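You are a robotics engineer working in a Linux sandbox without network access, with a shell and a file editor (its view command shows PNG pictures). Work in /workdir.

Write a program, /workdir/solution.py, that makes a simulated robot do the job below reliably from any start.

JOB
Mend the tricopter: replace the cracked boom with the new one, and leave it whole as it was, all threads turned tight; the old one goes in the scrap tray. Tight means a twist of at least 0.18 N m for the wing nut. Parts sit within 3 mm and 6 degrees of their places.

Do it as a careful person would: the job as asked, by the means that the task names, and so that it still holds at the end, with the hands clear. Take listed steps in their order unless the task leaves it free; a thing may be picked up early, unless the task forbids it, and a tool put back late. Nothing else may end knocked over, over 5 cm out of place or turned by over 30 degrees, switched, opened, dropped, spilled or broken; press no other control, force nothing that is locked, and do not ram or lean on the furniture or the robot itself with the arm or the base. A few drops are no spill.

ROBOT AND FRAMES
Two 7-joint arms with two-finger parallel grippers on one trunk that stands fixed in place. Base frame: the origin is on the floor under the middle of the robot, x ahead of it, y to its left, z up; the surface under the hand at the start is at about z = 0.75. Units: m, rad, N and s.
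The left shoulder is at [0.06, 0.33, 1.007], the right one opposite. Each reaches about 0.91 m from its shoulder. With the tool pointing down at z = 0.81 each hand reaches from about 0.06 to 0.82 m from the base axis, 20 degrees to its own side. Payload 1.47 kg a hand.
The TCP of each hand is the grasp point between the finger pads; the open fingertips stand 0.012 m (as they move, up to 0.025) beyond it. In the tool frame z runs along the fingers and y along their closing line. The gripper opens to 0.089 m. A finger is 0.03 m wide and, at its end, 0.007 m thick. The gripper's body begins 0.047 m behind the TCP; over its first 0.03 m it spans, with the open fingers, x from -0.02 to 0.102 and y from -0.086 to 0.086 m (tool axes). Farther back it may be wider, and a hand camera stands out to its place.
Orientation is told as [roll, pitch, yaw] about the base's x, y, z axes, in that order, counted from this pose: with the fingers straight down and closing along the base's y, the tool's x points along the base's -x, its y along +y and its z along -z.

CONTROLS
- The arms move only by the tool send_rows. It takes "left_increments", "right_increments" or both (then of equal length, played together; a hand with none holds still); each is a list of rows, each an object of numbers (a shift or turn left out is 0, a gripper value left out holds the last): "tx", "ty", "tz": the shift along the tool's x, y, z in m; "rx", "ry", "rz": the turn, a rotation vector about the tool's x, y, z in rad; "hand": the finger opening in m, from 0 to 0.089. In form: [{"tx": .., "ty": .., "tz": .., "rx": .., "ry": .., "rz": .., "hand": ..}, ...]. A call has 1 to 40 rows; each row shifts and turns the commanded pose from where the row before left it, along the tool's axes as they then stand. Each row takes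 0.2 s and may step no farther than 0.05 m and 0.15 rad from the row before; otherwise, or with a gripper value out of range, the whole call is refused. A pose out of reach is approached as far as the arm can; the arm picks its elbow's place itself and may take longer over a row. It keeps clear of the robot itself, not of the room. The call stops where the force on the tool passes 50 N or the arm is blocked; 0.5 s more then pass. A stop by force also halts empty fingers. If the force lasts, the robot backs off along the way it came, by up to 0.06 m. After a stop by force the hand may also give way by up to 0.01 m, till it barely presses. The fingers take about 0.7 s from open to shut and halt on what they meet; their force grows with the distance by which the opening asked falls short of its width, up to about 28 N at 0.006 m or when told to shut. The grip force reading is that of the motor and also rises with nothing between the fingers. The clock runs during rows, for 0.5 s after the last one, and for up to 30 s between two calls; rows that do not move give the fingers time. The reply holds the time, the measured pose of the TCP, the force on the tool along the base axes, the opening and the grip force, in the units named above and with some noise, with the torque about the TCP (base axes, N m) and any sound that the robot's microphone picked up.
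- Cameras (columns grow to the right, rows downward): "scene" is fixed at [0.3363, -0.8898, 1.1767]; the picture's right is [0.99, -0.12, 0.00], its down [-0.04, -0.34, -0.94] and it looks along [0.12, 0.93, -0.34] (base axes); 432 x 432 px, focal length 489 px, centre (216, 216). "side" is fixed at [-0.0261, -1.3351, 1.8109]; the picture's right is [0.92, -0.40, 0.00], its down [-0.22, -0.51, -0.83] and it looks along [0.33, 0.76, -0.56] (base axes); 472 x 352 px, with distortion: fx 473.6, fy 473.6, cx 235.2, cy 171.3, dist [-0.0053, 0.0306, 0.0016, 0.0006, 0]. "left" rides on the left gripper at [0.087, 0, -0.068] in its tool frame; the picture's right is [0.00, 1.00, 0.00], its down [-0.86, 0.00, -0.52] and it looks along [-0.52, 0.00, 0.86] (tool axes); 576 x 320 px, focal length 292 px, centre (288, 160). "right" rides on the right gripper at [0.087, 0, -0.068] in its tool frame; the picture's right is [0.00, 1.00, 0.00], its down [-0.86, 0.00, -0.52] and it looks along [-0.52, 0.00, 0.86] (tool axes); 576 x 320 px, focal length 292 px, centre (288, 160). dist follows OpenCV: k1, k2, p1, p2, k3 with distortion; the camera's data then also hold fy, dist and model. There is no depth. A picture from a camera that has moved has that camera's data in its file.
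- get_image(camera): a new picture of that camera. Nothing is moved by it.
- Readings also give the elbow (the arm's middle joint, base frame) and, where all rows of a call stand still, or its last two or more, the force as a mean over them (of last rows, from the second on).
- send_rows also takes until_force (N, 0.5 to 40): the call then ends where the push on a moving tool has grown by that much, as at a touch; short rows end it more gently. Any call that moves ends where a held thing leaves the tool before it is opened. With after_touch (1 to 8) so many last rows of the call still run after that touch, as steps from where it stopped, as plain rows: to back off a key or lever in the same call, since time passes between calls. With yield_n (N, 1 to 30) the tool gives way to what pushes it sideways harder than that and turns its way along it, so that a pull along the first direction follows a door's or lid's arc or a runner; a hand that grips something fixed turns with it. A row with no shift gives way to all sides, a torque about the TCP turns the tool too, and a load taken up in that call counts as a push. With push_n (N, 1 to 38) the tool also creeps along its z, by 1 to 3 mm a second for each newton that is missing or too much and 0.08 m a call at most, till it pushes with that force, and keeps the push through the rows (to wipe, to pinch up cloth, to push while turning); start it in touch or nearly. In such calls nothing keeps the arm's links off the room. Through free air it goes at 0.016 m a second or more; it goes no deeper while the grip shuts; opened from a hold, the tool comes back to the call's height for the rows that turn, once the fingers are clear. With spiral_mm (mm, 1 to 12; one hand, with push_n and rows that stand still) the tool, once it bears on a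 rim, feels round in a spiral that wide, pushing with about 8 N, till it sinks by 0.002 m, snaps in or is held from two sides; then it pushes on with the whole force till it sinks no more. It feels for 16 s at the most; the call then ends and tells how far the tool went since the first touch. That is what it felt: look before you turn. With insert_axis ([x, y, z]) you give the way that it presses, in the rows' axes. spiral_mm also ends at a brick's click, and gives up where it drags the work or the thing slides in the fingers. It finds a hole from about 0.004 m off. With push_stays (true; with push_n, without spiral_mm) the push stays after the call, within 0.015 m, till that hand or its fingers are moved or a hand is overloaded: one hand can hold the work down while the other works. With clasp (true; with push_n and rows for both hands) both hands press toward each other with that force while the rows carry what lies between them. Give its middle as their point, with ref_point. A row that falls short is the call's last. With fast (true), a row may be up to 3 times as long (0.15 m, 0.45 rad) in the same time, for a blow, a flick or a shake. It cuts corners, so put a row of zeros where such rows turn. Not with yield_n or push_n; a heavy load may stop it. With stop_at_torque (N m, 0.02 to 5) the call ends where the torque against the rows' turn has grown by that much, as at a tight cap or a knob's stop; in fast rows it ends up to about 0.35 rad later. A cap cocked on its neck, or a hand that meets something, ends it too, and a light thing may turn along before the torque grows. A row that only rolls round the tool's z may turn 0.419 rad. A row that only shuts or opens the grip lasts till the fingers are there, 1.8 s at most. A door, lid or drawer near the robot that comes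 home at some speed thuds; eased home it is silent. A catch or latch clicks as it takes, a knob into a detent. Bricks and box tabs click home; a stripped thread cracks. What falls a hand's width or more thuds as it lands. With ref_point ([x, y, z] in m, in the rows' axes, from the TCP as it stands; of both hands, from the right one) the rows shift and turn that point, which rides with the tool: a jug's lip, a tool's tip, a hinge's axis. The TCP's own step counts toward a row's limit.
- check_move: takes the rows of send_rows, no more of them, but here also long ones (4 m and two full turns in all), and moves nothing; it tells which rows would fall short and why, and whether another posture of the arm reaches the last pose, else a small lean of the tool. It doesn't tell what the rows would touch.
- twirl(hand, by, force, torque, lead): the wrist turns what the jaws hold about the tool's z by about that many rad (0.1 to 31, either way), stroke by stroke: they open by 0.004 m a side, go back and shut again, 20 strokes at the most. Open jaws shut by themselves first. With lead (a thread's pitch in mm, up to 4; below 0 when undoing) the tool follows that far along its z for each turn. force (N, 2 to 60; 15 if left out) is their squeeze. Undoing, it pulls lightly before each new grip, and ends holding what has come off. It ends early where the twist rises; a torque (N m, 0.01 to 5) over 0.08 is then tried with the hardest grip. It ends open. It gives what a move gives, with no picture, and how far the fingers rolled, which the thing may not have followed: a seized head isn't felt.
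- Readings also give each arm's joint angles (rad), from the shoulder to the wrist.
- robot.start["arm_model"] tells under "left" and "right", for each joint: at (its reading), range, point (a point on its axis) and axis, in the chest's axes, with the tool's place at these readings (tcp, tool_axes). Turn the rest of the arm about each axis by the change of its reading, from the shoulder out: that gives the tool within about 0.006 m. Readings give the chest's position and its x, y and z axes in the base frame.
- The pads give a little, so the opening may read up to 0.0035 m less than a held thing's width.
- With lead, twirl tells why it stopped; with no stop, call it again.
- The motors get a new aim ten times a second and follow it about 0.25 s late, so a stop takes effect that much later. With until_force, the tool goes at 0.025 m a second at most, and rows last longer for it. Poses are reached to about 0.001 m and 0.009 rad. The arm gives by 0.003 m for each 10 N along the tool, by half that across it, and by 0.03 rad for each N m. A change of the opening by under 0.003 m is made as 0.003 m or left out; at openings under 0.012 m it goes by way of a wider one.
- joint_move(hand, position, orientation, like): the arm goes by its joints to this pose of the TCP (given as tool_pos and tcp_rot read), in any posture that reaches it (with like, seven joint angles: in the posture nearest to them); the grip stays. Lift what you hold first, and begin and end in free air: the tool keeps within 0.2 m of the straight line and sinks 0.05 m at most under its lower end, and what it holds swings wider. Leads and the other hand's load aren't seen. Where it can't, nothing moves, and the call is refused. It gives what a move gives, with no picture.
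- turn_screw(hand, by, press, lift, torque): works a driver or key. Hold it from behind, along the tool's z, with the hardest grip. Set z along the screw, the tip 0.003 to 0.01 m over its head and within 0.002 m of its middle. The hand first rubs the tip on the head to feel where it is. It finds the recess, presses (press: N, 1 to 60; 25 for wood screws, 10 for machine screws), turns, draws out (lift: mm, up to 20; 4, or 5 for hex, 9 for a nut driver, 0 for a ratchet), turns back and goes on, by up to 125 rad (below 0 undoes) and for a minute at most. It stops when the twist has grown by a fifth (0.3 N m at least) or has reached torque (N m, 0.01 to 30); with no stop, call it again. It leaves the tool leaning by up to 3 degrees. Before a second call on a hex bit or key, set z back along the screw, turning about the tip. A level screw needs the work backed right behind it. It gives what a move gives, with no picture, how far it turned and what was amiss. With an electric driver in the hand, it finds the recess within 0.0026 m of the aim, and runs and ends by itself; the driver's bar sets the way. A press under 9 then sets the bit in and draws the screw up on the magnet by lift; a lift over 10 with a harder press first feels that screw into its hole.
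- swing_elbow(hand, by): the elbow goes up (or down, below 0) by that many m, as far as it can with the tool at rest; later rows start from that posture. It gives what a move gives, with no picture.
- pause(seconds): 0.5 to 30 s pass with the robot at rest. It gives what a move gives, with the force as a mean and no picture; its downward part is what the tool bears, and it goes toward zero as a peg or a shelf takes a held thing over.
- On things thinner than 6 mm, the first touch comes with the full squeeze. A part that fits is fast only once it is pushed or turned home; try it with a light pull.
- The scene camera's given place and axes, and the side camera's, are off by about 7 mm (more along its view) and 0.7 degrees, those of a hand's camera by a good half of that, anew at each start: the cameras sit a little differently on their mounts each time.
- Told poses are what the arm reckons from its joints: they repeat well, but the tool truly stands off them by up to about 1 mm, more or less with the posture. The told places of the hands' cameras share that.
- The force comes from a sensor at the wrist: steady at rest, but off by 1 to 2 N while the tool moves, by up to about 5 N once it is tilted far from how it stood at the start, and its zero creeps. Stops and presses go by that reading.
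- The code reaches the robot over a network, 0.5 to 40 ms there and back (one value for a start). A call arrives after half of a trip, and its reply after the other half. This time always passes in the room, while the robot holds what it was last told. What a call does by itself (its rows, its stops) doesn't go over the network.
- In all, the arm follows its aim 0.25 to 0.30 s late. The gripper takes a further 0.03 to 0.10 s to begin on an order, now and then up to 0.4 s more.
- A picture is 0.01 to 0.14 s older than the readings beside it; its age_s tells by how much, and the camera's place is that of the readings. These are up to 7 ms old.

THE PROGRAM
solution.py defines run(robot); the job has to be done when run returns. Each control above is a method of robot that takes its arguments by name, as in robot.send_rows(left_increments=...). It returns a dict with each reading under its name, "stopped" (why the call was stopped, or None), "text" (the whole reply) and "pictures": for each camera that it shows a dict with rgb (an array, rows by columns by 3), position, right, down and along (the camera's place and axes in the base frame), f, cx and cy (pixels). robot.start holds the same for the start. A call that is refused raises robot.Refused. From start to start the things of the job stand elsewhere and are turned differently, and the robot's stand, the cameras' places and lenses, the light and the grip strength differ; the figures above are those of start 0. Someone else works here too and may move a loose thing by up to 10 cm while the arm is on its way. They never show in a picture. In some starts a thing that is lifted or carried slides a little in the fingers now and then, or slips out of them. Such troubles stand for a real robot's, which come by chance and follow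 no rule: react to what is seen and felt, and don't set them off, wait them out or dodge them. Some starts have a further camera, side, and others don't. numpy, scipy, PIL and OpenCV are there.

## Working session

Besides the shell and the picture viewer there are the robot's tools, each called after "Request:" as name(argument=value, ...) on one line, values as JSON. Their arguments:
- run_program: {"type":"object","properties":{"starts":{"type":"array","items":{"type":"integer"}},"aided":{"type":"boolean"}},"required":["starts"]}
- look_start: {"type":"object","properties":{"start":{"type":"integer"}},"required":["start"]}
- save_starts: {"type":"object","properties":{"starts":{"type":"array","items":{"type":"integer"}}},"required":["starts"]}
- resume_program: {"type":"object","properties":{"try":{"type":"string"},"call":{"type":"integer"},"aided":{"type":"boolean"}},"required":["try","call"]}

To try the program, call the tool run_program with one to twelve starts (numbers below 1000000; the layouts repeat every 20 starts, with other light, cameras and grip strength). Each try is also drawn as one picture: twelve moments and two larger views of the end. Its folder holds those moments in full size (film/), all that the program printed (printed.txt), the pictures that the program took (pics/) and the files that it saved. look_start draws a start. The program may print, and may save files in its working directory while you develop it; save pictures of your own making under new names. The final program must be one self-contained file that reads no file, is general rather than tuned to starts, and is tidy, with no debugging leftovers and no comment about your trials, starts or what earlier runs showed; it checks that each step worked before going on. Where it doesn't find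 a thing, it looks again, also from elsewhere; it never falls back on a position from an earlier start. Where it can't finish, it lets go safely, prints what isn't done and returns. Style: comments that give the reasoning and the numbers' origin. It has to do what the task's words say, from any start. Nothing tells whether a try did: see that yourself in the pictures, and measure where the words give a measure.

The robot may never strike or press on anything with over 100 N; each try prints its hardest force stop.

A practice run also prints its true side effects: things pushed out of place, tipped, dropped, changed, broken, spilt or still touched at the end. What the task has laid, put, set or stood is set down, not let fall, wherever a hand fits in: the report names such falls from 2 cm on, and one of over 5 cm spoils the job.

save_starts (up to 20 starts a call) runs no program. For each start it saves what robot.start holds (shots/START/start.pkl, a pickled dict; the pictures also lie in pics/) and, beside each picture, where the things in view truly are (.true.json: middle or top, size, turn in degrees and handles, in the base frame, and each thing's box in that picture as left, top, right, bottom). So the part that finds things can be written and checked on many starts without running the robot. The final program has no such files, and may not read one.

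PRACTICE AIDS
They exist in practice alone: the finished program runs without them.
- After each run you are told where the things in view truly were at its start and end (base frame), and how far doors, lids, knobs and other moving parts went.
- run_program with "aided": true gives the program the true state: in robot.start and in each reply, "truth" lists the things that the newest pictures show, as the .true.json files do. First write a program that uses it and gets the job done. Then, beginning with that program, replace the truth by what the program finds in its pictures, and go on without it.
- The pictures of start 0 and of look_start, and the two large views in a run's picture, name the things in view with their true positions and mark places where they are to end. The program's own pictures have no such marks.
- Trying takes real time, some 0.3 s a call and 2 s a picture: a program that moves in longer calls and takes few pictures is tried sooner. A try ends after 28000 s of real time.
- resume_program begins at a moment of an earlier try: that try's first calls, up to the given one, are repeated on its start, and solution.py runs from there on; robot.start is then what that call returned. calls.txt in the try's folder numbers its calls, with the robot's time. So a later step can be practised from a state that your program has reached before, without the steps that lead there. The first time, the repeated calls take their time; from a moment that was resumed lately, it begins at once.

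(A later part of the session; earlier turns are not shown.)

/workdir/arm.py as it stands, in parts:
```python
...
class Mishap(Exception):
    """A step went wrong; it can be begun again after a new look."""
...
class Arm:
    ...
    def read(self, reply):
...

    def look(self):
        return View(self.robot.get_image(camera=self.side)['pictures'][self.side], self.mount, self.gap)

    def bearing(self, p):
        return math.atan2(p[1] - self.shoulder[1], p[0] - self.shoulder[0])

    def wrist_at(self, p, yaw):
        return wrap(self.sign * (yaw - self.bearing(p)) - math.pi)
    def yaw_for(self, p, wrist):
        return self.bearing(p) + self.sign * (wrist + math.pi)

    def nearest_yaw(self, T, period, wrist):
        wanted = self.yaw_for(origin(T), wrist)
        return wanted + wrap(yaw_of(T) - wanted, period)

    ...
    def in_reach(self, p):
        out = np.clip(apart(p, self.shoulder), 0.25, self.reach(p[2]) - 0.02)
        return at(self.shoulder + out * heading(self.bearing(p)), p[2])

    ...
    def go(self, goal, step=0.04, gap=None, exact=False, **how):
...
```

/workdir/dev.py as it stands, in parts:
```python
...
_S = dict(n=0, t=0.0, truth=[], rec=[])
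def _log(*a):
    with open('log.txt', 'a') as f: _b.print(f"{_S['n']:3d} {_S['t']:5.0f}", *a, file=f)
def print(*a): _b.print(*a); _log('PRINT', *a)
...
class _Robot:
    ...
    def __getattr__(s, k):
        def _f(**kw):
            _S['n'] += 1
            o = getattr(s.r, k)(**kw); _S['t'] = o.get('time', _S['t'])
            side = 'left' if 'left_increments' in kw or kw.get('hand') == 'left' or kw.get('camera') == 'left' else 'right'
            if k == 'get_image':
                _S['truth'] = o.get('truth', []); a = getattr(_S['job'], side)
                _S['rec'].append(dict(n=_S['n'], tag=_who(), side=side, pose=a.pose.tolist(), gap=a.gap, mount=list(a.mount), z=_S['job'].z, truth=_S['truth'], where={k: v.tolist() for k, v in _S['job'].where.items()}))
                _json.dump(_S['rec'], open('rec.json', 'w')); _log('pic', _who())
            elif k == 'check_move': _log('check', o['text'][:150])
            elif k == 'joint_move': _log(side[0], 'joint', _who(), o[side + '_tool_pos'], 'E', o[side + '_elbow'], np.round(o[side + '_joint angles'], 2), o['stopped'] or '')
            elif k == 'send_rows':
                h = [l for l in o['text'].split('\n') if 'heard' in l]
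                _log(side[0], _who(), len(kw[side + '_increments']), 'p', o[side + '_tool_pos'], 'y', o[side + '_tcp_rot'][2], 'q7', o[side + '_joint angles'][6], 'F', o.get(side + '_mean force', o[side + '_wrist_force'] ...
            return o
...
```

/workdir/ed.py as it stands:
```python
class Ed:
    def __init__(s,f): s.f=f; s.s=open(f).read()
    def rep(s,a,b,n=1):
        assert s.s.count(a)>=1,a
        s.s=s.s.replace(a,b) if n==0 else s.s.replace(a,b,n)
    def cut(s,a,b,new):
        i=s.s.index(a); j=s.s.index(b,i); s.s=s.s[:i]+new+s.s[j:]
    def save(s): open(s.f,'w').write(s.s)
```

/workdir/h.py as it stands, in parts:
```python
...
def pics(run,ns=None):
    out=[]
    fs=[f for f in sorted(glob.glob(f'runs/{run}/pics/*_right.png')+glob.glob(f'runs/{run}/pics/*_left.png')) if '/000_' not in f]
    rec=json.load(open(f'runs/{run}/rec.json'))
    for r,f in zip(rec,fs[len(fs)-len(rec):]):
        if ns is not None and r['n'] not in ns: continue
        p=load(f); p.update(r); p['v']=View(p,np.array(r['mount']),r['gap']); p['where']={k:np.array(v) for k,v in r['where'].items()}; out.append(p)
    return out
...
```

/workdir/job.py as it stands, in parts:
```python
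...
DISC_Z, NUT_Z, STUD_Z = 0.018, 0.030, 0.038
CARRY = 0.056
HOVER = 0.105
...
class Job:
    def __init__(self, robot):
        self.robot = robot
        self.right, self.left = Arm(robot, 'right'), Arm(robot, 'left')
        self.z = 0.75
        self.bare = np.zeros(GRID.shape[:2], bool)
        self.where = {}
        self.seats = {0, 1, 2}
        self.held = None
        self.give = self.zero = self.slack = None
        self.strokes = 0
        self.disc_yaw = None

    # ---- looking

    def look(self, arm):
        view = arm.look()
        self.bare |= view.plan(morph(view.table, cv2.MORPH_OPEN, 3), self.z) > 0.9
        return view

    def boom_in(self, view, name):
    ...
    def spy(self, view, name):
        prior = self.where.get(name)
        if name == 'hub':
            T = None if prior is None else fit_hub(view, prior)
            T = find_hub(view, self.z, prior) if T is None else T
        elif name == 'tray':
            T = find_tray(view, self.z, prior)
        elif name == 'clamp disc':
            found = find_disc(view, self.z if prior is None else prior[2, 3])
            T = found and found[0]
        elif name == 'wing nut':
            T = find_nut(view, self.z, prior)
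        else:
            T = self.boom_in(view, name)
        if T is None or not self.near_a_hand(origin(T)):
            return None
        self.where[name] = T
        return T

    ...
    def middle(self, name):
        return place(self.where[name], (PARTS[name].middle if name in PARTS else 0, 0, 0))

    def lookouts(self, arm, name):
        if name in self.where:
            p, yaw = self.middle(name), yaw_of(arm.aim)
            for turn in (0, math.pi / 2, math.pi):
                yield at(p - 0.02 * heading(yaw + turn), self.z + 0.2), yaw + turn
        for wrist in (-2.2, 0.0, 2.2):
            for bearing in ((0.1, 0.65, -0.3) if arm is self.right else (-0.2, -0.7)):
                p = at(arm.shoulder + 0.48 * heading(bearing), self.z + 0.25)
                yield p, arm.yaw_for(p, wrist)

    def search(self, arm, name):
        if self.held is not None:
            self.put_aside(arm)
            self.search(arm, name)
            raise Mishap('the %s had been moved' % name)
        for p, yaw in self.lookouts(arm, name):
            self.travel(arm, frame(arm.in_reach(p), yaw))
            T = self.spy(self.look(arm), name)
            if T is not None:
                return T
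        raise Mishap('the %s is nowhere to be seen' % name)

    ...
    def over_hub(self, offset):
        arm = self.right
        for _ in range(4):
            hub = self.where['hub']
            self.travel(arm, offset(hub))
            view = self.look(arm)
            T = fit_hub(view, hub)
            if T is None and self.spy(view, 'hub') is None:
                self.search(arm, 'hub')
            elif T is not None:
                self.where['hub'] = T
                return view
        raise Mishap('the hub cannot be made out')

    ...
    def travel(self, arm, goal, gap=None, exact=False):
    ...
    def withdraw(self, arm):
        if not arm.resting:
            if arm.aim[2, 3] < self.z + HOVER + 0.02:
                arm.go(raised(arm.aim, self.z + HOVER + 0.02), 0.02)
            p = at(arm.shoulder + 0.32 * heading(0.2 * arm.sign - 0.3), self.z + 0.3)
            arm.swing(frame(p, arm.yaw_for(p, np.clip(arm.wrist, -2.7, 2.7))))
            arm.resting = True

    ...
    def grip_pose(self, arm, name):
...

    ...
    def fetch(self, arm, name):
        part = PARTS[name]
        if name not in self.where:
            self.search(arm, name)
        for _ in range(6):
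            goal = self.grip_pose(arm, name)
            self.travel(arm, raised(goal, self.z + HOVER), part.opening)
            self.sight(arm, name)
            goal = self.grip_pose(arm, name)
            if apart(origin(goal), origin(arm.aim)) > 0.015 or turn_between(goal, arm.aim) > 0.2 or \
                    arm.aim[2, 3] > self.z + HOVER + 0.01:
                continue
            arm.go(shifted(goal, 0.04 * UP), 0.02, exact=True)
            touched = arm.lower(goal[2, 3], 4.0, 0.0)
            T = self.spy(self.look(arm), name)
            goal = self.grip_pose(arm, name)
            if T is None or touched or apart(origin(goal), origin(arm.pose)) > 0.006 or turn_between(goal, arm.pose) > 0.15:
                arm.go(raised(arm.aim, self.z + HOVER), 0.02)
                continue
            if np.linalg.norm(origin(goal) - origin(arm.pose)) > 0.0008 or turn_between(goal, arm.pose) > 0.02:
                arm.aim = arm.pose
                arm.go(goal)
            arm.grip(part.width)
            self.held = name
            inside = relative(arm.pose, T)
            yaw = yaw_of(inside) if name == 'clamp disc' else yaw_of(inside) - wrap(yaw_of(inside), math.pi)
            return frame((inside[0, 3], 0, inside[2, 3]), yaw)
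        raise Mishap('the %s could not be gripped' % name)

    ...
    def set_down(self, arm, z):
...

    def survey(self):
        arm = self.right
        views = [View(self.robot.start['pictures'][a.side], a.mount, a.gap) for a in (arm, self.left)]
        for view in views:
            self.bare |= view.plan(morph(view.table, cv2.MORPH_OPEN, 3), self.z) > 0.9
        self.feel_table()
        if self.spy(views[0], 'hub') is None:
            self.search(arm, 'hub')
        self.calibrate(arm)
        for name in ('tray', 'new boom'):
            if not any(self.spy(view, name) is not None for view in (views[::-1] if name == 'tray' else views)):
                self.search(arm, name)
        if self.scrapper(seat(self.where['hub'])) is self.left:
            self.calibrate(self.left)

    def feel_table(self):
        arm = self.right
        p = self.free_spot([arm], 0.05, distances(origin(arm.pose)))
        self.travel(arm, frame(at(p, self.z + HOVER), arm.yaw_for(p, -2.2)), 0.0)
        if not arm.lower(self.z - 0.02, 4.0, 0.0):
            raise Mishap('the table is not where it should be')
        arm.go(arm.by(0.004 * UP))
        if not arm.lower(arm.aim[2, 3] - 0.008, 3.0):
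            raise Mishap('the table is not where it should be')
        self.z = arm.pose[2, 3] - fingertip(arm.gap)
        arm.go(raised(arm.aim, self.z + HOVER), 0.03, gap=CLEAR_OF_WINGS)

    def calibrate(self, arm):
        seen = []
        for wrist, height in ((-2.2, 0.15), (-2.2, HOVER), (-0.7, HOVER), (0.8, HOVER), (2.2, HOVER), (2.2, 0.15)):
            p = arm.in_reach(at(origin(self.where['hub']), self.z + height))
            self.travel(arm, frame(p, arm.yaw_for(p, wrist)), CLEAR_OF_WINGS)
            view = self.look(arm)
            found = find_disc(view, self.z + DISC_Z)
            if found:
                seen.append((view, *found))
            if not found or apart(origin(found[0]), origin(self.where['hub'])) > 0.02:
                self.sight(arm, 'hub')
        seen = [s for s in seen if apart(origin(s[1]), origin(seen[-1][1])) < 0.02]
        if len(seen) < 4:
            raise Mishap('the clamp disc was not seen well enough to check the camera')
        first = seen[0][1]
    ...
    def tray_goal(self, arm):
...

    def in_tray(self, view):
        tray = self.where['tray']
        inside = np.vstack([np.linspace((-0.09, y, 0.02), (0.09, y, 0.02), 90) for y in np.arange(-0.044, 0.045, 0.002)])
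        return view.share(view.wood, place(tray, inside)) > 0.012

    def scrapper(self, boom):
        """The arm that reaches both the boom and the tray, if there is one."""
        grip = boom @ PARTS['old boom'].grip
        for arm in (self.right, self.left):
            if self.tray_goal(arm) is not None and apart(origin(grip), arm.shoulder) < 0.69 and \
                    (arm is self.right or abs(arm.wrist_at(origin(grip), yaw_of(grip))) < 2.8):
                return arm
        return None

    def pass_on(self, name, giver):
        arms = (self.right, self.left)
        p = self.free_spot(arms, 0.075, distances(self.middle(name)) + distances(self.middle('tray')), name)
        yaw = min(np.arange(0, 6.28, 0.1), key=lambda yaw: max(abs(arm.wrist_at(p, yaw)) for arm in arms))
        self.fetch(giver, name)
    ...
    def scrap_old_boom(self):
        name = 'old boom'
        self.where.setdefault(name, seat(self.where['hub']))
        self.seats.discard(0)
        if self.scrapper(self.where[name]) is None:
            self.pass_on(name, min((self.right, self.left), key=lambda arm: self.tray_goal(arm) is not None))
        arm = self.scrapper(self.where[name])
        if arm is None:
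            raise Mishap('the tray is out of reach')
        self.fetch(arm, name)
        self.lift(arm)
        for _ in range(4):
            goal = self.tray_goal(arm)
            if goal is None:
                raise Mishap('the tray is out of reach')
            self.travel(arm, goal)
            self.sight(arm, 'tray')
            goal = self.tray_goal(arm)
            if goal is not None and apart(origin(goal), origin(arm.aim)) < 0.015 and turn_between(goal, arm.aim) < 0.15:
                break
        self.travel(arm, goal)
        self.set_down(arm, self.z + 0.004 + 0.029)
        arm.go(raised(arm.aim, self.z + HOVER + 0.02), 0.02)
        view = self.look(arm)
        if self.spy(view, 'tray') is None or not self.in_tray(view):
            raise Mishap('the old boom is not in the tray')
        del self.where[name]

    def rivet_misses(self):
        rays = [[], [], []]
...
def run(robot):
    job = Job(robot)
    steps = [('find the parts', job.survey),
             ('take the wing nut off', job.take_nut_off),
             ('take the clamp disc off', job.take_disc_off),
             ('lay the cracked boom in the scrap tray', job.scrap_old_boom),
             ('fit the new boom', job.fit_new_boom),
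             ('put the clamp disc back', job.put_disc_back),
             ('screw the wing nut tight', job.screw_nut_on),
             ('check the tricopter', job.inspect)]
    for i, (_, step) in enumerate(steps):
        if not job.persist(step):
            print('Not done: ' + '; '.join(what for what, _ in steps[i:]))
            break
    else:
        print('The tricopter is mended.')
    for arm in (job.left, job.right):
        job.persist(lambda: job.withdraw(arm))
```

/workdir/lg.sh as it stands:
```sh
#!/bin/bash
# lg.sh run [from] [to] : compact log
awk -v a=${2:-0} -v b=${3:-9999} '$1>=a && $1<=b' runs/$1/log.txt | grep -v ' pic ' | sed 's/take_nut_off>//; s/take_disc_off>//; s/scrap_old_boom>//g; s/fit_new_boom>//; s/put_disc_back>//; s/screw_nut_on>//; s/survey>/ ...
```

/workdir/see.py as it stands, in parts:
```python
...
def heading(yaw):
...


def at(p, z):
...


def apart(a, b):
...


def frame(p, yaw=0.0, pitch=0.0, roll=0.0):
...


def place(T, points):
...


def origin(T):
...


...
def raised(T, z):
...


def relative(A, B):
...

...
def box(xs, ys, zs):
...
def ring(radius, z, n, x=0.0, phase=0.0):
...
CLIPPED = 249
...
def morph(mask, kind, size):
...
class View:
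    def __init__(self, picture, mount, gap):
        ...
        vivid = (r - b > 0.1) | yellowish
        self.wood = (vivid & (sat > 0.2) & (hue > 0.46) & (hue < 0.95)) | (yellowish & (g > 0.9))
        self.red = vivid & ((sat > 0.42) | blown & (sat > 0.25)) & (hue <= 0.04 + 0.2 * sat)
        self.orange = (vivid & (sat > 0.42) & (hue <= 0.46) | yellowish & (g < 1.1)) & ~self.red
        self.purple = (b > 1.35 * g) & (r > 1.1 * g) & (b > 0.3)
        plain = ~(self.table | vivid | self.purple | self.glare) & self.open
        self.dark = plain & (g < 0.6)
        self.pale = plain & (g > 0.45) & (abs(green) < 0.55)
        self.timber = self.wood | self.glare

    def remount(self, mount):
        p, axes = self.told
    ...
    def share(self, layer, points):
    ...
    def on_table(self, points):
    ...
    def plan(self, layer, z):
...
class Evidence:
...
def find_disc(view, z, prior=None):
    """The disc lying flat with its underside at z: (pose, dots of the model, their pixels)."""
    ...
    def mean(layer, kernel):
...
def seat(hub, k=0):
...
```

```bash
cd /workdir && cat > a8.py <<'E'
from ed import Ed
e=Ed('arm.py')
e.cut("    def look(self):","    def bearing(",'''    def look(self):
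        views = []
        while not views or (len(views) < 3 and views[-1].washed_out > 0.04):
            views.append(View(self.robot.get_image(camera=self.side)['pictures'][self.side], self.mount, self.gap))
        return min(views, key=lambda view: view.washed_out)

''')
e.save()
e=Ed('see.py')
e.rep("        self.timber = self.wood | self.glare\n","        self.timber = self.wood | self.glare\n        self.washed_out = np.mean(light * tint[0] > 0.85 * CLIPPED)\n")
e.save()
e=Ed('job.py')
e.rep('''            found = find_disc(view, self.z if prior is None else prior[2, 3])
            T = found and found[0]
''','''            found = find_disc(view, self.z if prior is None else prior[2, 3], prior)
            T = found and found[0]
            if found and apart(origin(T), self.middle('hub')) > 0.15 and view.on_table(place(T, ring(0.045, 0, 24))) < 0.4:
                T = None
''')
e.rep('''        for wrist in (-2.2, 0.0, 2.2):
            for bearing in ((0.1, 0.65, -0.3) if arm is self.right else (-0.2, -0.7)):
                p = at(arm.shoulder + 0.48 * heading(bearing), self.z + 0.25)
                yield p, arm.yaw_for(p, wrist)
''','''        for out, wrist in ((0.48, -2.2), (0.48, 0.0), (0.48, 2.2), (0.58, 2.8), (0.58, 0.0)):
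            for bearing in ((0.1, 0.65, -0.3) if arm is self.right else (-0.2, -0.7)):
                p = at(arm.shoulder + out * heading(bearing), self.z + 0.25)
                yield p, arm.yaw_for(p, wrist)
''')
e.rep("p = at(arm.shoulder + 0.32 * heading(0.2 * arm.sign - 0.3), self.z + 0.3)","p = at(arm.shoulder + 0.32 * heading(0.2 * arm.sign - 0.3), self.z + (0.3 if arm is self.right else 0.45))")
e.rep('''        for _ in range(6):
            goal = self.grip_pose(arm, name)''','''        unseen = 0
        for _ in range(6):
            goal = self.grip_pose(arm, name)''')
e.rep('''            T = self.spy(self.look(arm), name)
            goal = self.grip_pose(arm, name)
            if T is None or touched or apart''','''            unseen += self.spy(self.look(arm), name) is None
            goal = self.grip_pose(arm, name)
            if unseen == 1 or touched or apart''')
e.rep('''                arm.go(raised(arm.aim, self.z + HOVER), 0.02)
                continue
''','''                unseen += unseen == 1
                arm.go(raised(arm.aim, self.z + HOVER), 0.02)
                continue
''')
e.rep("inside = relative(arm.pose, T)","inside = relative(arm.pose, self.where[name])")
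e.cut("    def survey(self):","    def feel_table(self):",'''    def find(self, name):
        if name in self.where or not any(self.spy(view, name) is not None for view in self.first_views):
            self.search(self.right, name)

    def survey(self):
        self.find('hub')
        self.calibrate(self.right)
        self.first_views[0].remount(self.right.mount)
        self.find('tray')
        self.find('new boom')
        if self.scrapper(seat(self.where['hub'])) is self.left:
            self.calibrate(self.left)

''')
e.rep('''        self.disc_yaw = None
''','''        self.disc_yaw = None
        self.first_views = [self.note(View(robot.start['pictures'][arm.side], arm.mount, arm.gap)) for arm in (self.right, self.left)]
''')
e.rep('''    def look(self, arm):
        view = arm.look()
        self.bare |= view.plan(morph(view.table, cv2.MORPH_OPEN, 3), self.z) > 0.9
        return view
''','''    def note(self, view):
        self.bare |= view.plan(morph(view.table, cv2.MORPH_OPEN, 3), self.z) > 0.9
        return view

    def look(self, arm):
        return self.note(arm.look())
''')
e.rep("    steps = [('find the parts', job.survey),","    steps = [('feel the table', job.feel_table),\n             ('find the parts', job.survey),")
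e.rep("found = find_disc(view, self.z + DISC_Z)","found = find_disc(view, self.z + DISC_Z, self.where['hub'])",0)
e.cut("    def in_tray(self, view):","    def scrapper(",'''    def in_tray(self, view):
        inside = place(self.where['tray'], box(np.arange(-0.09, 0.09, 0.002), np.arange(-0.044, 0.045, 0.002), (0.02,)))
        return view.share(view.timber, inside) > 0.012 and view.share(view.red, inside) > 0.3

    def across_tray(self, arm, height):
        for _ in range(4):
            tray = self.where['tray']
            yaw = arm.nearest_yaw(tray @ frame((0, 0, 0), math.pi / 2), math.pi, 0.0)
            self.travel(arm, frame(arm.in_reach(at(origin(tray) + 0.03 * heading(yaw), self.z + height)), yaw))
            view = self.look(arm)
            T = self.spy(view, 'tray')
            if T is None:
                self.search(arm, 'tray')
            elif apart(origin(T), origin(tray)) < 0.02:
                return view
        raise Mishap('the tray cannot be made out')

''')
e.cut('''        for _ in range(4):
            goal = self.tray_goal(arm)''','''        del self.where[name]

    def rivet_misses''','''        self.across_tray(arm, CARRY + 0.029)
        goal = self.tray_goal(arm)
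        if goal is None:
            raise Mishap('the tray is out of reach')
        self.travel(arm, goal)
        self.set_down(arm, self.z + 0.004 + 0.029)
        if not self.in_tray(self.across_tray(arm, HOVER + 0.02)):
            raise Mishap('the old boom is not in the tray')
''')
e.save()
e=Ed('dev.py')
e.rep("_S['truth'] = o.get('truth', []); a = getattr(_S['job'], side)","""_S['truth'] = o.get('truth', []); a = getattr(_S['job'], side)
                for t in _S['truth']:
                    if t['name'] in ('tricopter hub', 'scrap tray', 'cracked boom', 'clamp disc', 'wing nut', 'leaflet'):
                        c = _S.setdefault('c', {}).get(t['name']); _S['c'][t['name']] = t['centre']
                        if c is not None and t['name'] in ('tricopter hub', 'scrap tray', 'leaflet') and apart(c, t['centre']) > 0.008: _log('MOVED', t['name'], c, t['centre'])""")
e.save()
E
python3 a8.py && grep -n "washed_out" see.py && python3 - <<'E'
exec(open('/workdir/h.py').read())
for d in sorted(glob.glob('runs/022*')):
    w=np.array([p['v'].washed_out for p in pics(d[5:])]); print(d[-2:],len(w),(w>0.04).sum(),end=' | ')
E
./build.sh dev.py
```

```text
159:        self.washed_out = np.mean(light * tint[0] > 0.85 * CLIPPED)
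20 60 0 | 21 41 0 | 23 43 0 | 24 29 3 | 25 47 4 | 26 39 0 | 27 51 32 | 28 45 5 | 29 48 0 | 32 26 0 | 33 44 1 | 34 43 0 | 1529 solution.py
```

Request:
run_program(starts=[20,24,27,32,35,36,37,38,39,30,31,22], aided=true)

```text
start 20: the program ran to its end; ended at 466 s after 316 calls; force stops 0; side effects: none; picture: runs/027_start20/film.png
truly, at the start (base frame, m): tricopter hub middle [0.412, -0.032, 0.769], turned -110.0 degrees; boom middle [0.51, -0.319, 0.774], turned 38.0 degrees; boom middle [0.515, -0.068, 0.774], turned -20.0 degrees; boom middle [0.425, 0.036, 0.774], turned 100.0 degrees; clamp disc middle [0.44, -0.042, 0.774], turned -110.0 degrees; wing nut middle [0.44, -0.042, 0.791], turned -110.0 degrees; cracked boom middle [0.379, -0.093, 0.774], turned -140.0 degrees; tri scrap top [0.623, 0.141, 0.754], turned 94.0 degrees; scrap tray middle [0.623, 0.141, 0.765], turned 94.0 degrees
truly, at the end (base frame, m): tricopter hub middle [0.412, -0.026, 0.769], turned -109.0 degrees; boom middle [0.381, -0.089, 0.774], turned -137.0 degrees; boom middle [0.515, -0.061, 0.774], turned -19.0 degrees; boom middle [0.424, 0.042, 0.774], turned 102.0 degrees; clamp disc middle [0.44, -0.035, 0.774], turned -108.0 degrees; wing nut middle [0.44, -0.036, 0.791], turned -77.0 degrees; cracked boom middle [0.621, 0.139, 0.778], turned 94.0 degrees; tri scrap top [0.623, 0.141, 0.754], turned 94.0 degrees; receiver card middle [0.552, -0.585, 0.775], turned 180.0 degrees; receiver card middle [0.552, -0.623, 0.775], turned 180.0 degrees; card holder middle [0.552, -0.665, 0.757], turned -90.0 degrees; timer cover middle [0.649, -0.645, 0.769], turned -87.0 degrees
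The tricopter is mended.

start 24: the program ran to its end; ended at 256 s after 178 calls; force stops 0; side effects: none; picture: runs/027_start24/film.png
truly, at the start (base frame, m): tricopter hub middle [0.543, -0.132, 0.769], turned -144.0 degrees; boom middle [0.673, -0.412, 0.774], turned 113.0 degrees; boom middle [0.608, -0.22, 0.774], turned -54.0 degrees; boom middle [0.593, -0.083, 0.774], turned 66.0 degrees; clamp disc middle [0.561, -0.156, 0.774], turned -144.0 degrees; wing nut middle [0.561, -0.156, 0.791], turned -144.0 degrees; cracked boom middle [0.482, -0.164, 0.774], turned -174.0 degrees; tri scrap top [0.525, 0.119, 0.754], turned -92.0 degrees; scrap tray middle [0.525, 0.119, 0.765], turned -92.0 degrees
truly, at the end (base frame, m): tricopter hub middle [0.542, -0.13, 0.769], turned -143.0 degrees; boom middle [0.673, -0.412, 0.774], turned 113.0 degrees; boom middle [0.607, -0.217, 0.774], turned -54.0 degrees; boom middle [0.591, -0.08, 0.774], turned 67.0 degrees; clamp disc middle [0.56, -0.153, 0.774], turned -141.0 degrees; wing nut middle [0.465, -0.382, 0.758], turned -165.0 degrees; cracked boom middle [0.481, -0.163, 0.774], turned -172.0 degrees; tri scrap top [0.525, 0.119, 0.754], turned -92.0 degrees
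Trying again: it slipped out of the fingers
Trying again: the wing nut is nowhere to be seen
Not done: take the wing nut off; take the clamp disc off; lay the cracked boom in the scrap tray; fit the new boom; put the clamp disc back; screw the wing nut tight; check the tricopter

start 27: the program ran to its end; ended at 498 s after 355 calls; force stops 0; side effects: none; picture: runs/027_start27/film.png
truly, at the start (base frame, m): tricopter hub middle [0.644, 0.015, 0.769], turned -60.0 degrees; boom middle [0.638, -0.308, 0.774], turned -140.0 degrees; boom middle [0.738, 0.07, 0.774], turned 30.0 degrees; boom middle [0.6, 0.069, 0.774], turned 150.0 degrees; clamp disc middle [0.669, 0.03, 0.774], turned -60.0 degrees; wing nut middle [0.669, 0.03, 0.791], turned -60.0 degrees; cracked boom middle [0.67, -0.049, 0.774], turned -90.0 degrees; tri scrap top [0.738, 0.281, 0.754], turned -80.0 degrees; scrap tray middle [0.738, 0.281, 0.765], turned -80.0 degrees
truly, at the end (base frame, m): tricopter hub middle [0.649, 0.012, 0.769], turned -58.0 degrees; boom middle [0.678, -0.051, 0.774], turned -87.0 degrees; boom middle [0.741, 0.071, 0.774], turned 34.0 degrees; boom middle [0.604, 0.064, 0.774], turned 153.0 degrees; clamp disc middle [0.674, 0.028, 0.774], turned -53.0 degrees; wing nut middle [0.674, 0.028, 0.791], turned 86.0 degrees; cracked boom middle [0.738, 0.275, 0.778], turned 100.0 degrees; tri scrap top [0.738, 0.28, 0.754], turned -80.0 degrees
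The tricopter is mended.

start 32: the program ran to its end; ended at 437 s after 283 calls; force stops 0; side effects: none; picture: runs/027_start32/film.png
truly, at the start (base frame, m): tricopter hub middle [0.578, -0.093, 0.769], turned -28.0 degrees; boom middle [0.379, -0.285, 0.774], turned -21.0 degrees; boom middle [0.629, 0.003, 0.774], turned 62.0 degrees; boom middle [0.512, -0.07, 0.774], turned -178.0 degrees; clamp disc middle [0.592, -0.067, 0.774], turned -28.0 degrees; wing nut middle [0.592, -0.067, 0.791], turned -28.0 degrees; cracked boom middle [0.634, -0.134, 0.774], turned -58.0 degrees; tri scrap top [0.453, 0.18, 0.754], turned -95.0 degrees; scrap tray middle [0.453, 0.18, 0.765], turned -95.0 degrees
truly, at the end (base frame, m): tricopter hub middle [0.578, -0.094, 0.769], turned -28.0 degrees; boom middle [0.636, -0.135, 0.774], turned -56.0 degrees; boom middle [0.629, 0.003, 0.774], turned 63.0 degrees; boom middle [0.513, -0.07, 0.774], turned -178.0 degrees; clamp disc middle [0.592, -0.068, 0.774], turned -27.0 degrees; wing nut middle [0.592, -0.068, 0.791], turned 87.0 degrees; cracked boom middle [0.454, 0.181, 0.778], turned -94.0 degrees; tri scrap top [0.453, 0.18, 0.754], turned -95.0 degrees; receiver card middle [0.552, -0.685, 0.775], turned 180.0 degrees; receiver card middle [0.552, -0.723, 0.775], turned 180.0 degrees; receiver card middle [0.552, -0.761, 0.775], turned 180.0 degrees
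Trying again: it slipped out of the fingers
The tricopter is mended.

start 35: the program ran to its end; ended at 208 s after 131 calls; force stops 0; side effects: none; picture: runs/027_start35/film.png
truly, at the start (base frame, m): tricopter hub middle [0.487, -0.14, 0.769], turned -29.0 degrees; boom middle [0.681, -0.014, 0.774], turned 31.0 degrees; boom middle [0.541, -0.045, 0.774], turned 61.0 degrees; boom middle [0.422, -0.115, 0.774], turned -179.0 degrees; clamp disc middle [0.502, -0.115, 0.774], turned -30.0 degrees; wing nut middle [0.502, -0.114, 0.791], turned -29.0 degrees; cracked boom middle [0.542, -0.183, 0.774], turned -59.0 degrees; tri scrap top [0.476, 0.176, 0.754], turned -119.0 degrees; scrap tray middle [0.476, 0.176, 0.765], turned -119.0 degrees
truly, at the end (base frame, m): tricopter hub middle [0.441, -0.211, 0.769], turned -62.0 degrees; boom middle [0.681, -0.014, 0.774], turned 31.0 degrees; boom middle [0.536, -0.159, 0.774], turned 30.0 degrees; boom middle [0.4, -0.154, 0.774], turned 146.0 degrees; clamp disc middle [0.467, -0.197, 0.774], turned -66.0 degrees; wing nut middle [0.467, -0.197, 0.797], turned 67.0 degrees; cracked boom middle [0.466, -0.277, 0.774], turned -90.0 degrees; tri scrap top [0.476, 0.176, 0.754], turned -119.0 degrees; receiver card middle [0.552, -0.585, 0.775], turned 180.0 degrees; receiver card middle [0.552, -0.623, 0.775], turned 180.0 degrees; receiver card middle [0.552, -0.661, 0.775], turned 180.0 degrees; card holder middle [0.552, -0.665, 0.757], turned -90.0 degrees; timer cover middle [0.649, -0.645, 0.769], turned -87.0 degrees
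Trying again: it slipped out of the fingers
Trying again: the fingers closed on 16 mm instead of 4
Not done: take the wing nut off; take the clamp disc off; lay the cracked boom in the scrap tray; fit the new boom; put the clamp disc back; screw the wing nut tight; check the tricopter

start 36: the program ran to its end; ended at 262 s after 176 calls; force stops 0; side effects: none; picture: runs/027_start36/film.png
truly, at the start (base frame, m): tricopter hub middle [0.539, -0.01, 0.769], turned -120.0 degrees; boom middle [0.399, -0.321, 0.774], turned -20.0 degrees; boom middle [0.633, -0.064, 0.774], turned -30.0 degrees; boom middle [0.564, 0.055, 0.774], turned 90.0 degrees; clamp disc middle [0.564, -0.024, 0.774], turned -120.0 degrees; wing nut middle [0.564, -0.024, 0.791], turned -120.0 degrees; cracked boom middle [0.496, -0.064, 0.774], turned -150.0 degrees; tri scrap top [0.56, 0.266, 0.754], turned -98.0 degrees; scrap tray middle [0.56, 0.266, 0.765], turned -98.0 degrees
truly, at the end (base frame, m): tricopter hub middle [0.539, -0.008, 0.769], turned -118.0 degrees; boom middle [0.399, -0.321, 0.774], turned -20.0 degrees; boom middle [0.634, -0.061, 0.774], turned -30.0 degrees; boom middle [0.563, 0.057, 0.774], turned 91.0 degrees; clamp disc middle [0.565, -0.023, 0.774], turned -118.0 degrees; wing nut middle [0.604, -0.091, 0.758], turned -97.0 degrees; cracked boom middle [0.497, -0.064, 0.774], turned -149.0 degrees; tri scrap top [0.56, 0.266, 0.754], turned -98.0 degrees; receiver card middle [0.602, -0.635, 0.775], turned 180.0 degrees; receiver card middle [0.602, -0.673, 0.775], turned 180.0 degrees; receiver card middle [0.602, -0.711, 0.775], turned 180.0 degrees
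Trying again: it slipped out of the fingers
Trying again: the wing nut is nowhere to be seen
Not done: take the wing nut off; take the clamp disc off; lay the cracked boom in the scrap tray; fit the new boom; put the clamp disc back; screw the wing nut tight; check the tricopter

start 37: the program ran to its end; ended at 243 s after 155 calls; force stops 0; side effects: none; picture: runs/027_start37/film.png
truly, at the start (base frame, m): tricopter hub middle [0.481, -0.093, 0.769], turned -65.0 degrees; boom middle [0.662, -0.209, 0.774], turned 45.0 degrees; boom middle [0.58, -0.047, 0.774], turned 25.0 degrees; boom middle [0.443, -0.035, 0.774], turned 145.0 degrees; clamp disc middle [0.508, -0.081, 0.774], turned -65.0 degrees; wing nut middle [0.508, -0.081, 0.791], turned -65.0 degrees; cracked boom middle [0.501, -0.16, 0.774], turned -95.0 degrees; tri scrap top [0.581, 0.153, 0.754], turned -33.0 degrees; scrap tray middle [0.581, 0.153, 0.765], turned -33.0 degrees; receiver card middle [0.552, -0.585, 0.775], turned 180.0 degrees; receiver card middle [0.552, -0.623, 0.775], turned 180.0 degrees
truly, at the end (base frame, m): tricopter hub middle [0.482, -0.092, 0.769], turned -64.0 degrees; boom middle [0.662, -0.209, 0.774], turned 45.0 degrees; boom middle [0.58, -0.045, 0.774], turned 24.0 degrees; boom middle [0.443, -0.034, 0.774], turned 145.0 degrees; clamp disc middle [0.335, 0.076, 0.756], turned -35.0 degrees; wing nut middle [0.511, -0.3, 0.761], turned -176.0 degrees; cracked boom middle [0.391, -0.3, 0.774], turned -123.0 degrees; tri scrap top [0.581, 0.153, 0.754], turned -33.0 degrees; receiver card middle [0.552, -0.585, 0.775], turned 180.0 degrees; receiver card middle [0.552, -0.623, 0.775], turned 180.0 degrees; receiver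 card middle [0.552, -0.661, 0.775], turned 180.0 degrees; card holder middle [0.552, -0.665, 0.757], turned -90.0 degrees; timer cover middle [0.649, -0.645, 0.769], turned -87.0 degrees
Trying again: the right hand cannot reach there
Trying again: the right hand cannot reach there
Not done: lay the cracked boom in the scrap tray; fit the new boom; put the clamp disc back; screw the wing nut tight; check the tricopter

start 38: the program ran to its end; ended at 471 s after 303 calls; force stops 0; side effects: none; picture: runs/027_start38/film.png
truly, at the start (base frame, m): tricopter hub middle [0.587, 0.078, 0.769], turned -168.0 degrees; boom middle [0.541, -0.334, 0.774], turned -152.0 degrees; boom middle [0.61, -0.029, 0.774], turned -78.0 degrees; boom middle [0.653, 0.102, 0.774], turned 42.0 degrees; clamp disc middle [0.593, 0.049, 0.774], turned -168.0 degrees; wing nut middle [0.593, 0.049, 0.791], turned -168.0 degrees; cracked boom middle [0.518, 0.074, 0.774], turned 162.0 degrees; tri scrap top [0.612, 0.318, 0.754], turned -72.0 degrees; scrap tray middle [0.612, 0.318, 0.765], turned -72.0 degrees
truly, at the end (base frame, m): tricopter hub middle [0.587, 0.074, 0.769], turned -168.0 degrees; boom middle [0.517, 0.07, 0.774], turned 163.0 degrees; boom middle [0.61, -0.032, 0.774], turned -77.0 degrees; boom middle [0.651, 0.099, 0.774], turned 43.0 degrees; clamp disc middle [0.592, 0.045, 0.774], turned -166.0 degrees; wing nut middle [0.593, 0.046, 0.791], turned -83.0 degrees; cracked boom middle [0.612, 0.319, 0.778], turned 108.0 degrees; tri scrap top [0.612, 0.318, 0.754], turned -72.0 degrees
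The tricopter is mended.

start 39: the program ran to its end; ended at 421 s after 278 calls; force stops 0; side effects: none; picture: runs/027_start39/film.png
truly, at the start (base frame, m): tricopter hub middle [0.471, -0.199, 0.769], turned -99.0 degrees; boom middle [0.65, -0.357, 0.774], turned -35.0 degrees; boom middle [0.578, -0.215, 0.774], turned -9.0 degrees; boom middle [0.471, -0.129, 0.774], turned 111.0 degrees; clamp disc middle [0.5, -0.203, 0.774], turned -99.0 degrees; wing nut middle [0.5, -0.203, 0.791], turned -99.0 degrees; cracked boom middle [0.45, -0.265, 0.774], turned -129.0 degrees; tri scrap top [0.669, -0.021, 0.754], turned 97.0 degrees; scrap tray middle [0.669, -0.021, 0.765], turned 97.0 degrees
truly, at the end (base frame, m): tricopter hub middle [0.471, -0.203, 0.769], turned -98.0 degrees; boom middle [0.451, -0.27, 0.774], turned -128.0 degrees; boom middle [0.578, -0.217, 0.774], turned -6.0 degrees; boom middle [0.471, -0.133, 0.774], turned 110.0 degrees; clamp disc middle [0.5, -0.208, 0.774], turned -96.0 degrees; wing nut middle [0.5, -0.207, 0.791], turned -103.0 degrees; cracked boom middle [0.67, -0.021, 0.778], turned -83.0 degrees; tri scrap top [0.669, -0.021, 0.754], turned 97.0 degrees
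The tricopter is mended.

start 30: the program ran to its end; ended at 439 s after 292 calls; force stops 0; side effects: none; picture: runs/027_start30/film.png
truly, at the start (base frame, m): tricopter hub middle [0.617, -0.194, 0.769], turned -119.0 degrees; boom middle [0.597, -0.444, 0.774], turned 134.0 degrees; boom middle [0.713, -0.247, 0.774], turned -29.0 degrees; boom middle [0.641, -0.129, 0.774], turned 91.0 degrees; clamp disc middle [0.643, -0.208, 0.774], turned -119.0 degrees; wing nut middle [0.643, -0.208, 0.791], turned -119.0 degrees; cracked boom middle [0.575, -0.25, 0.774], turned -149.0 degrees; tri scrap top [0.632, 0.067, 0.754], turned -54.0 degrees; scrap tray middle [0.632, 0.067, 0.765], turned -54.0 degrees
truly, at the end (base frame, m): tricopter hub middle [0.617, -0.194, 0.769], turned -118.0 degrees; boom middle [0.575, -0.25, 0.774], turned -147.0 degrees; boom middle [0.712, -0.246, 0.774], turned -28.0 degrees; boom middle [0.641, -0.128, 0.774], turned 91.0 degrees; clamp disc middle [0.642, -0.208, 0.774], turned -118.0 degrees; wing nut middle [0.643, -0.208, 0.791], turned -118.0 degrees; cracked boom middle [0.632, 0.067, 0.778], turned 126.0 degrees; tri scrap top [0.632, 0.067, 0.754], turned -54.0 degrees
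The tricopter is mended.

start 31: the program ran to its end; ended at 482 s after 298 calls; force stops 0; side effects: none; picture: runs/027_start31/film.png
truly, at the start (base frame, m): tricopter hub middle [0.684, -0.109, 0.769], turned -48.0 degrees; boom middle [0.521, -0.454, 0.774], turned -11.0 degrees; boom middle [0.765, -0.036, 0.774], turned 42.0 degrees; boom middle [0.63, -0.064, 0.774], turned 162.0 degrees; clamp disc middle [0.705, -0.089, 0.774], turned -48.0 degrees; wing nut middle [0.705, -0.089, 0.791], turned -48.0 degrees; cracked boom middle [0.722, -0.167, 0.774], turned -78.0 degrees; tri scrap top [0.666, 0.182, 0.754], turned -68.0 degrees; scrap tray middle [0.666, 0.182, 0.765], turned -68.0 degrees
truly, at the end (base frame, m): tricopter hub middle [0.688, -0.109, 0.769], turned -49.0 degrees; boom middle [0.727, -0.167, 0.774], turned -78.0 degrees; boom middle [0.769, -0.036, 0.774], turned 43.0 degrees; boom middle [0.635, -0.065, 0.774], turned 162.0 degrees; clamp disc middle [0.71, -0.089, 0.774], turned -46.0 degrees; wing nut middle [0.71, -0.089, 0.791], turned 83.0 degrees; cracked boom middle [0.669, 0.184, 0.778], turned 112.0 degrees; tri scrap top [0.666, 0.182, 0.754], turned -68.0 degrees
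The tricopter is mended.

start 22: the program ran to its end; ended at 485 s after 335 calls; force stops 0; side effects: none; picture: runs/027_start22/film.png
truly, at the start (base frame, m): tricopter hub middle [0.476, -0.065, 0.769], turned -107.0 degrees; boom middle [0.585, -0.264, 0.774], turned 135.0 degrees; boom middle [0.58, -0.097, 0.774], turned -17.0 degrees; boom middle [0.486, 0.004, 0.774], turned 103.0 degrees; clamp disc middle [0.504, -0.074, 0.774], turned -107.0 degrees; wing nut middle [0.504, -0.074, 0.791], turned -107.0 degrees; cracked boom middle [0.446, -0.128, 0.774], turned -137.0 degrees; tri scrap top [0.609, 0.187, 0.754], turned -100.0 degrees; scrap tray middle [0.609, 0.187, 0.765], turned -100.0 degrees
truly, at the end (base frame, m): tricopter hub middle [0.477, -0.065, 0.769], turned -107.0 degrees; boom middle [0.448, -0.129, 0.774], turned -135.0 degrees; boom middle [0.581, -0.097, 0.774], turned -16.0 degrees; boom middle [0.487, 0.004, 0.774], turned 104.0 degrees; clamp disc middle [0.505, -0.074, 0.774], turned -106.0 degrees; wing nut middle [0.505, -0.074, 0.791], turned -98.0 degrees; cracked boom middle [0.61, 0.189, 0.778], turned 79.0 degrees; tri scrap top [0.609, 0.187, 0.754], turned -100.0 degrees
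The tricopter is mended.
```

```bash
cd /workdir && for s in 24 32 35 36 37; do echo == $s; n=$(grep -m1 "Trying again" runs/027_start$s/log.txt | awk '{print $1}'); W=175 ./lg.sh 027_start$s $((n-5)) $((n+2)); done; grep MOVED runs/027*/log.txt | cut -c1-150
```

```text
== 24
 92 156 r unscrew>regrip 1 p [0.5598,-0.1545,0.8233] y 1.836 q7 1.525 F [0.19,-0.35,0.08] T 0.01 g 0.004 
 93 158 r unscrew 9 p [0.5608,-0.1567,0.8237] y -1.308 q7 -1.415 F [1.3,-2.2,4.7] T -0.01 g 0.004 
 94 161 r unscrew>nut_holds 9 p [0.5605,-0.1547,0.826] y -1.304 q7 -1.421 F [-0.01,-0.16,-0.26] T 0.0 g 0.004 
 95 164 r unscrew>nut_holds 13 p [0.5603,-0.155,0.8303] y -1.304 q7 -1.422 F [0.15,-0.19,-0.43] T -0.01 g 0.004 
 96 165 r lift 2 p [0.5605,-0.1549,0.8438] y -1.304 q7 -1.428 F [-0.2,-0.3,-0.2] T -0.01 g 0.004 
 97 168 r park 14 p [0.4617,-0.3505,0.8438] y 3.102 q7 -0.014 F [-0.1,-0.1,0.0] T 0.0 g 0.0 
 97 168 PRINT Trying again: it slipped out of the fingers
 99 171 r recover 1 p [0.4619,-0.3505,0.8438] y 3.1 q7 -0.012 F [0.02,-0.29,-0.13] T 0.0 g 0.03 
== 32
 82 139 r unscrew>regrip 1 p [0.591,-0.0659,0.8228] y 2.007 q7 1.578 F [0.32,-0.04,-0.05] T 0.0 g 0.0041 
 83 141 r unscrew 9 p [0.5907,-0.0647,0.8229] y -1.135 q7 -1.302 F [-0.2,0.3,6.5] T -0.02 g 0.0041 
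 84 144 r unscrew>nut_holds 9 p [0.5908,-0.0652,0.8249] y -1.129 q7 -1.307 F [0.15,-0.15,-0.13] T -0.01 g 0.0041 
 85 147 r unscrew>nut_holds 13 p [0.5908,-0.0652,0.829] y -1.129 q7 -1.297 F [0.14,-0.27,-0.35] T -0.01 g 0.0041 
 86 148 r lift 2 p [0.591,-0.0654,0.8426] y -1.131 q7 -1.306 F [0.2,0.0,-0.2] T -0.01 g 0.0041 
 87 151 r park 14 p [0.6303,-0.2801,0.8436] y -3.049 q7 0.059 F [0.2,-0.3,0.2] T 0.0 g 0.0 STOP stopped in row 14 (right hand): the held
 87 151 PRINT Trying again: it slipped out of the fingers
 89 153 r recover 1 p [0.6304,-0.28,0.8435] y -3.049 q7 0.059 F [0.18,-0.01,0.03] T -0.01 g 0.0299 
== 35
105 173 r unscrew>regrip 1 p [0.5019,-0.1141,0.823] y 1.948 q7 1.656 F [0.67,0.05,0.03] T -0.01 g 0.0041 
106 175 r unscrew 9 p [0.5021,-0.1141,0.8231] y -1.192 q7 -1.358 F [-0.4,-0.7,6.7] T -0.02 g 0.0041 
107 178 r unscrew>nut_holds 9 p [0.5017,-0.1145,0.8259] y -1.191 q7 -1.358 F [0.18,-0.31,-0.16] T -0.01 g 0.0041 
108 181 r unscrew>nut_holds 13 p [0.5013,-0.1144,0.8294] y -1.191 q7 -1.363 F [-0.14,-0.49,-0.11] T 0.0 g 0.0041 
109 182 r lift 2 p [0.5015,-0.1137,0.8435] y -1.192 q7 -1.375 F [0.1,-0.5,-2.7] T -0.02 g 0.0041 
110 184 r park 14 p [0.4394,-0.241,0.8435] y -2.41 q7 -0.517 F [0.1,-0.2,0.1] T -0.02 g 0.0 STOP stopped in row 10 (right hand): the held
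110 184 PRINT Trying again: it slipped out of the fingers
112 186 r recover 1 p [0.4393,-0.241,0.8436] y -2.412 q7 -0.517 F [-0.06,-0.24,0.3] T -0.01 g 0.03 
== 36
101 158 r unscrew>regrip 1 p [0.5651,-0.0231,0.8226] y 2.023 q7 1.714 F [0.04,-0.29,0.04] T 0.0 g 0.0038 
102 160 r unscrew 9 p [0.5656,-0.0232,0.8228] y -1.12 q7 -1.155 F [0.9,-0.2,7.0] T -0.01 g 0.0038 
103 163 r unscrew>nut_holds 9 p [0.5648,-0.023,0.8253] y -1.119 q7 -1.159 F [-0.48,-0.1,-0.03] T 0.0 g 0.0038 
104 166 r unscrew>nut_holds 13 p [0.5647,-0.0229,0.8292] y -1.119 q7 -1.162 F [0.17,-0.52,-0.05] T -0.01 g 0.0038 
105 167 r lift 2 p [0.5644,-0.0228,0.8427] y -1.119 q7 -1.171 F [0.1,-0.3,-0.3] T -0.01 g 0.0038 
106 168 r park 14 p [0.581,-0.1202,0.8428] y -1.955 q7 -0.59 F [-0.4,-0.5,-0.3] T -0.03 g 0.0 STOP stopped in row 7 (right hand): the held 
106 168 PRINT Trying again: it slipped out of the fingers
108 171 r recover 1 p [0.5809,-0.1202,0.8428] y -1.955 q7 -0.59 F [-0.31,-0.25,0.04] T 0.0 g 0.0301 
== 37
117 186 r across_tray 12 p [0.5523,0.0745,0.8348] y -2.061 q7 0.18 F [0.2,0.2,0.0] T 0.01 g 0.0116 
119 188 r across_tray 3 p [0.5532,0.0741,0.8349] y -2.061 q7 0.175 F [0.3,0.3,-0.2] T -0.01 g 0.0116 
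121 189 r across_tray 3 p [0.5532,0.0741,0.8349] y -2.061 q7 0.175 F [0.3,0.2,-0.2] T -0.01 g 0.0116 
122 190 PRINT Trying again: the right hand cannot reach there
124 192 r recover>put_aside>lift 1 p [0.5532,0.074,0.8349] y -2.061 q7 0.175 F [0.3,0.3,-0.2] T -0.01 g 0.0116 
runs/027_start35/log.txt:117   192 MOVED tricopter hub [0.488, -0.139, 0.769] [0.441, -0.211, 0.769]
```

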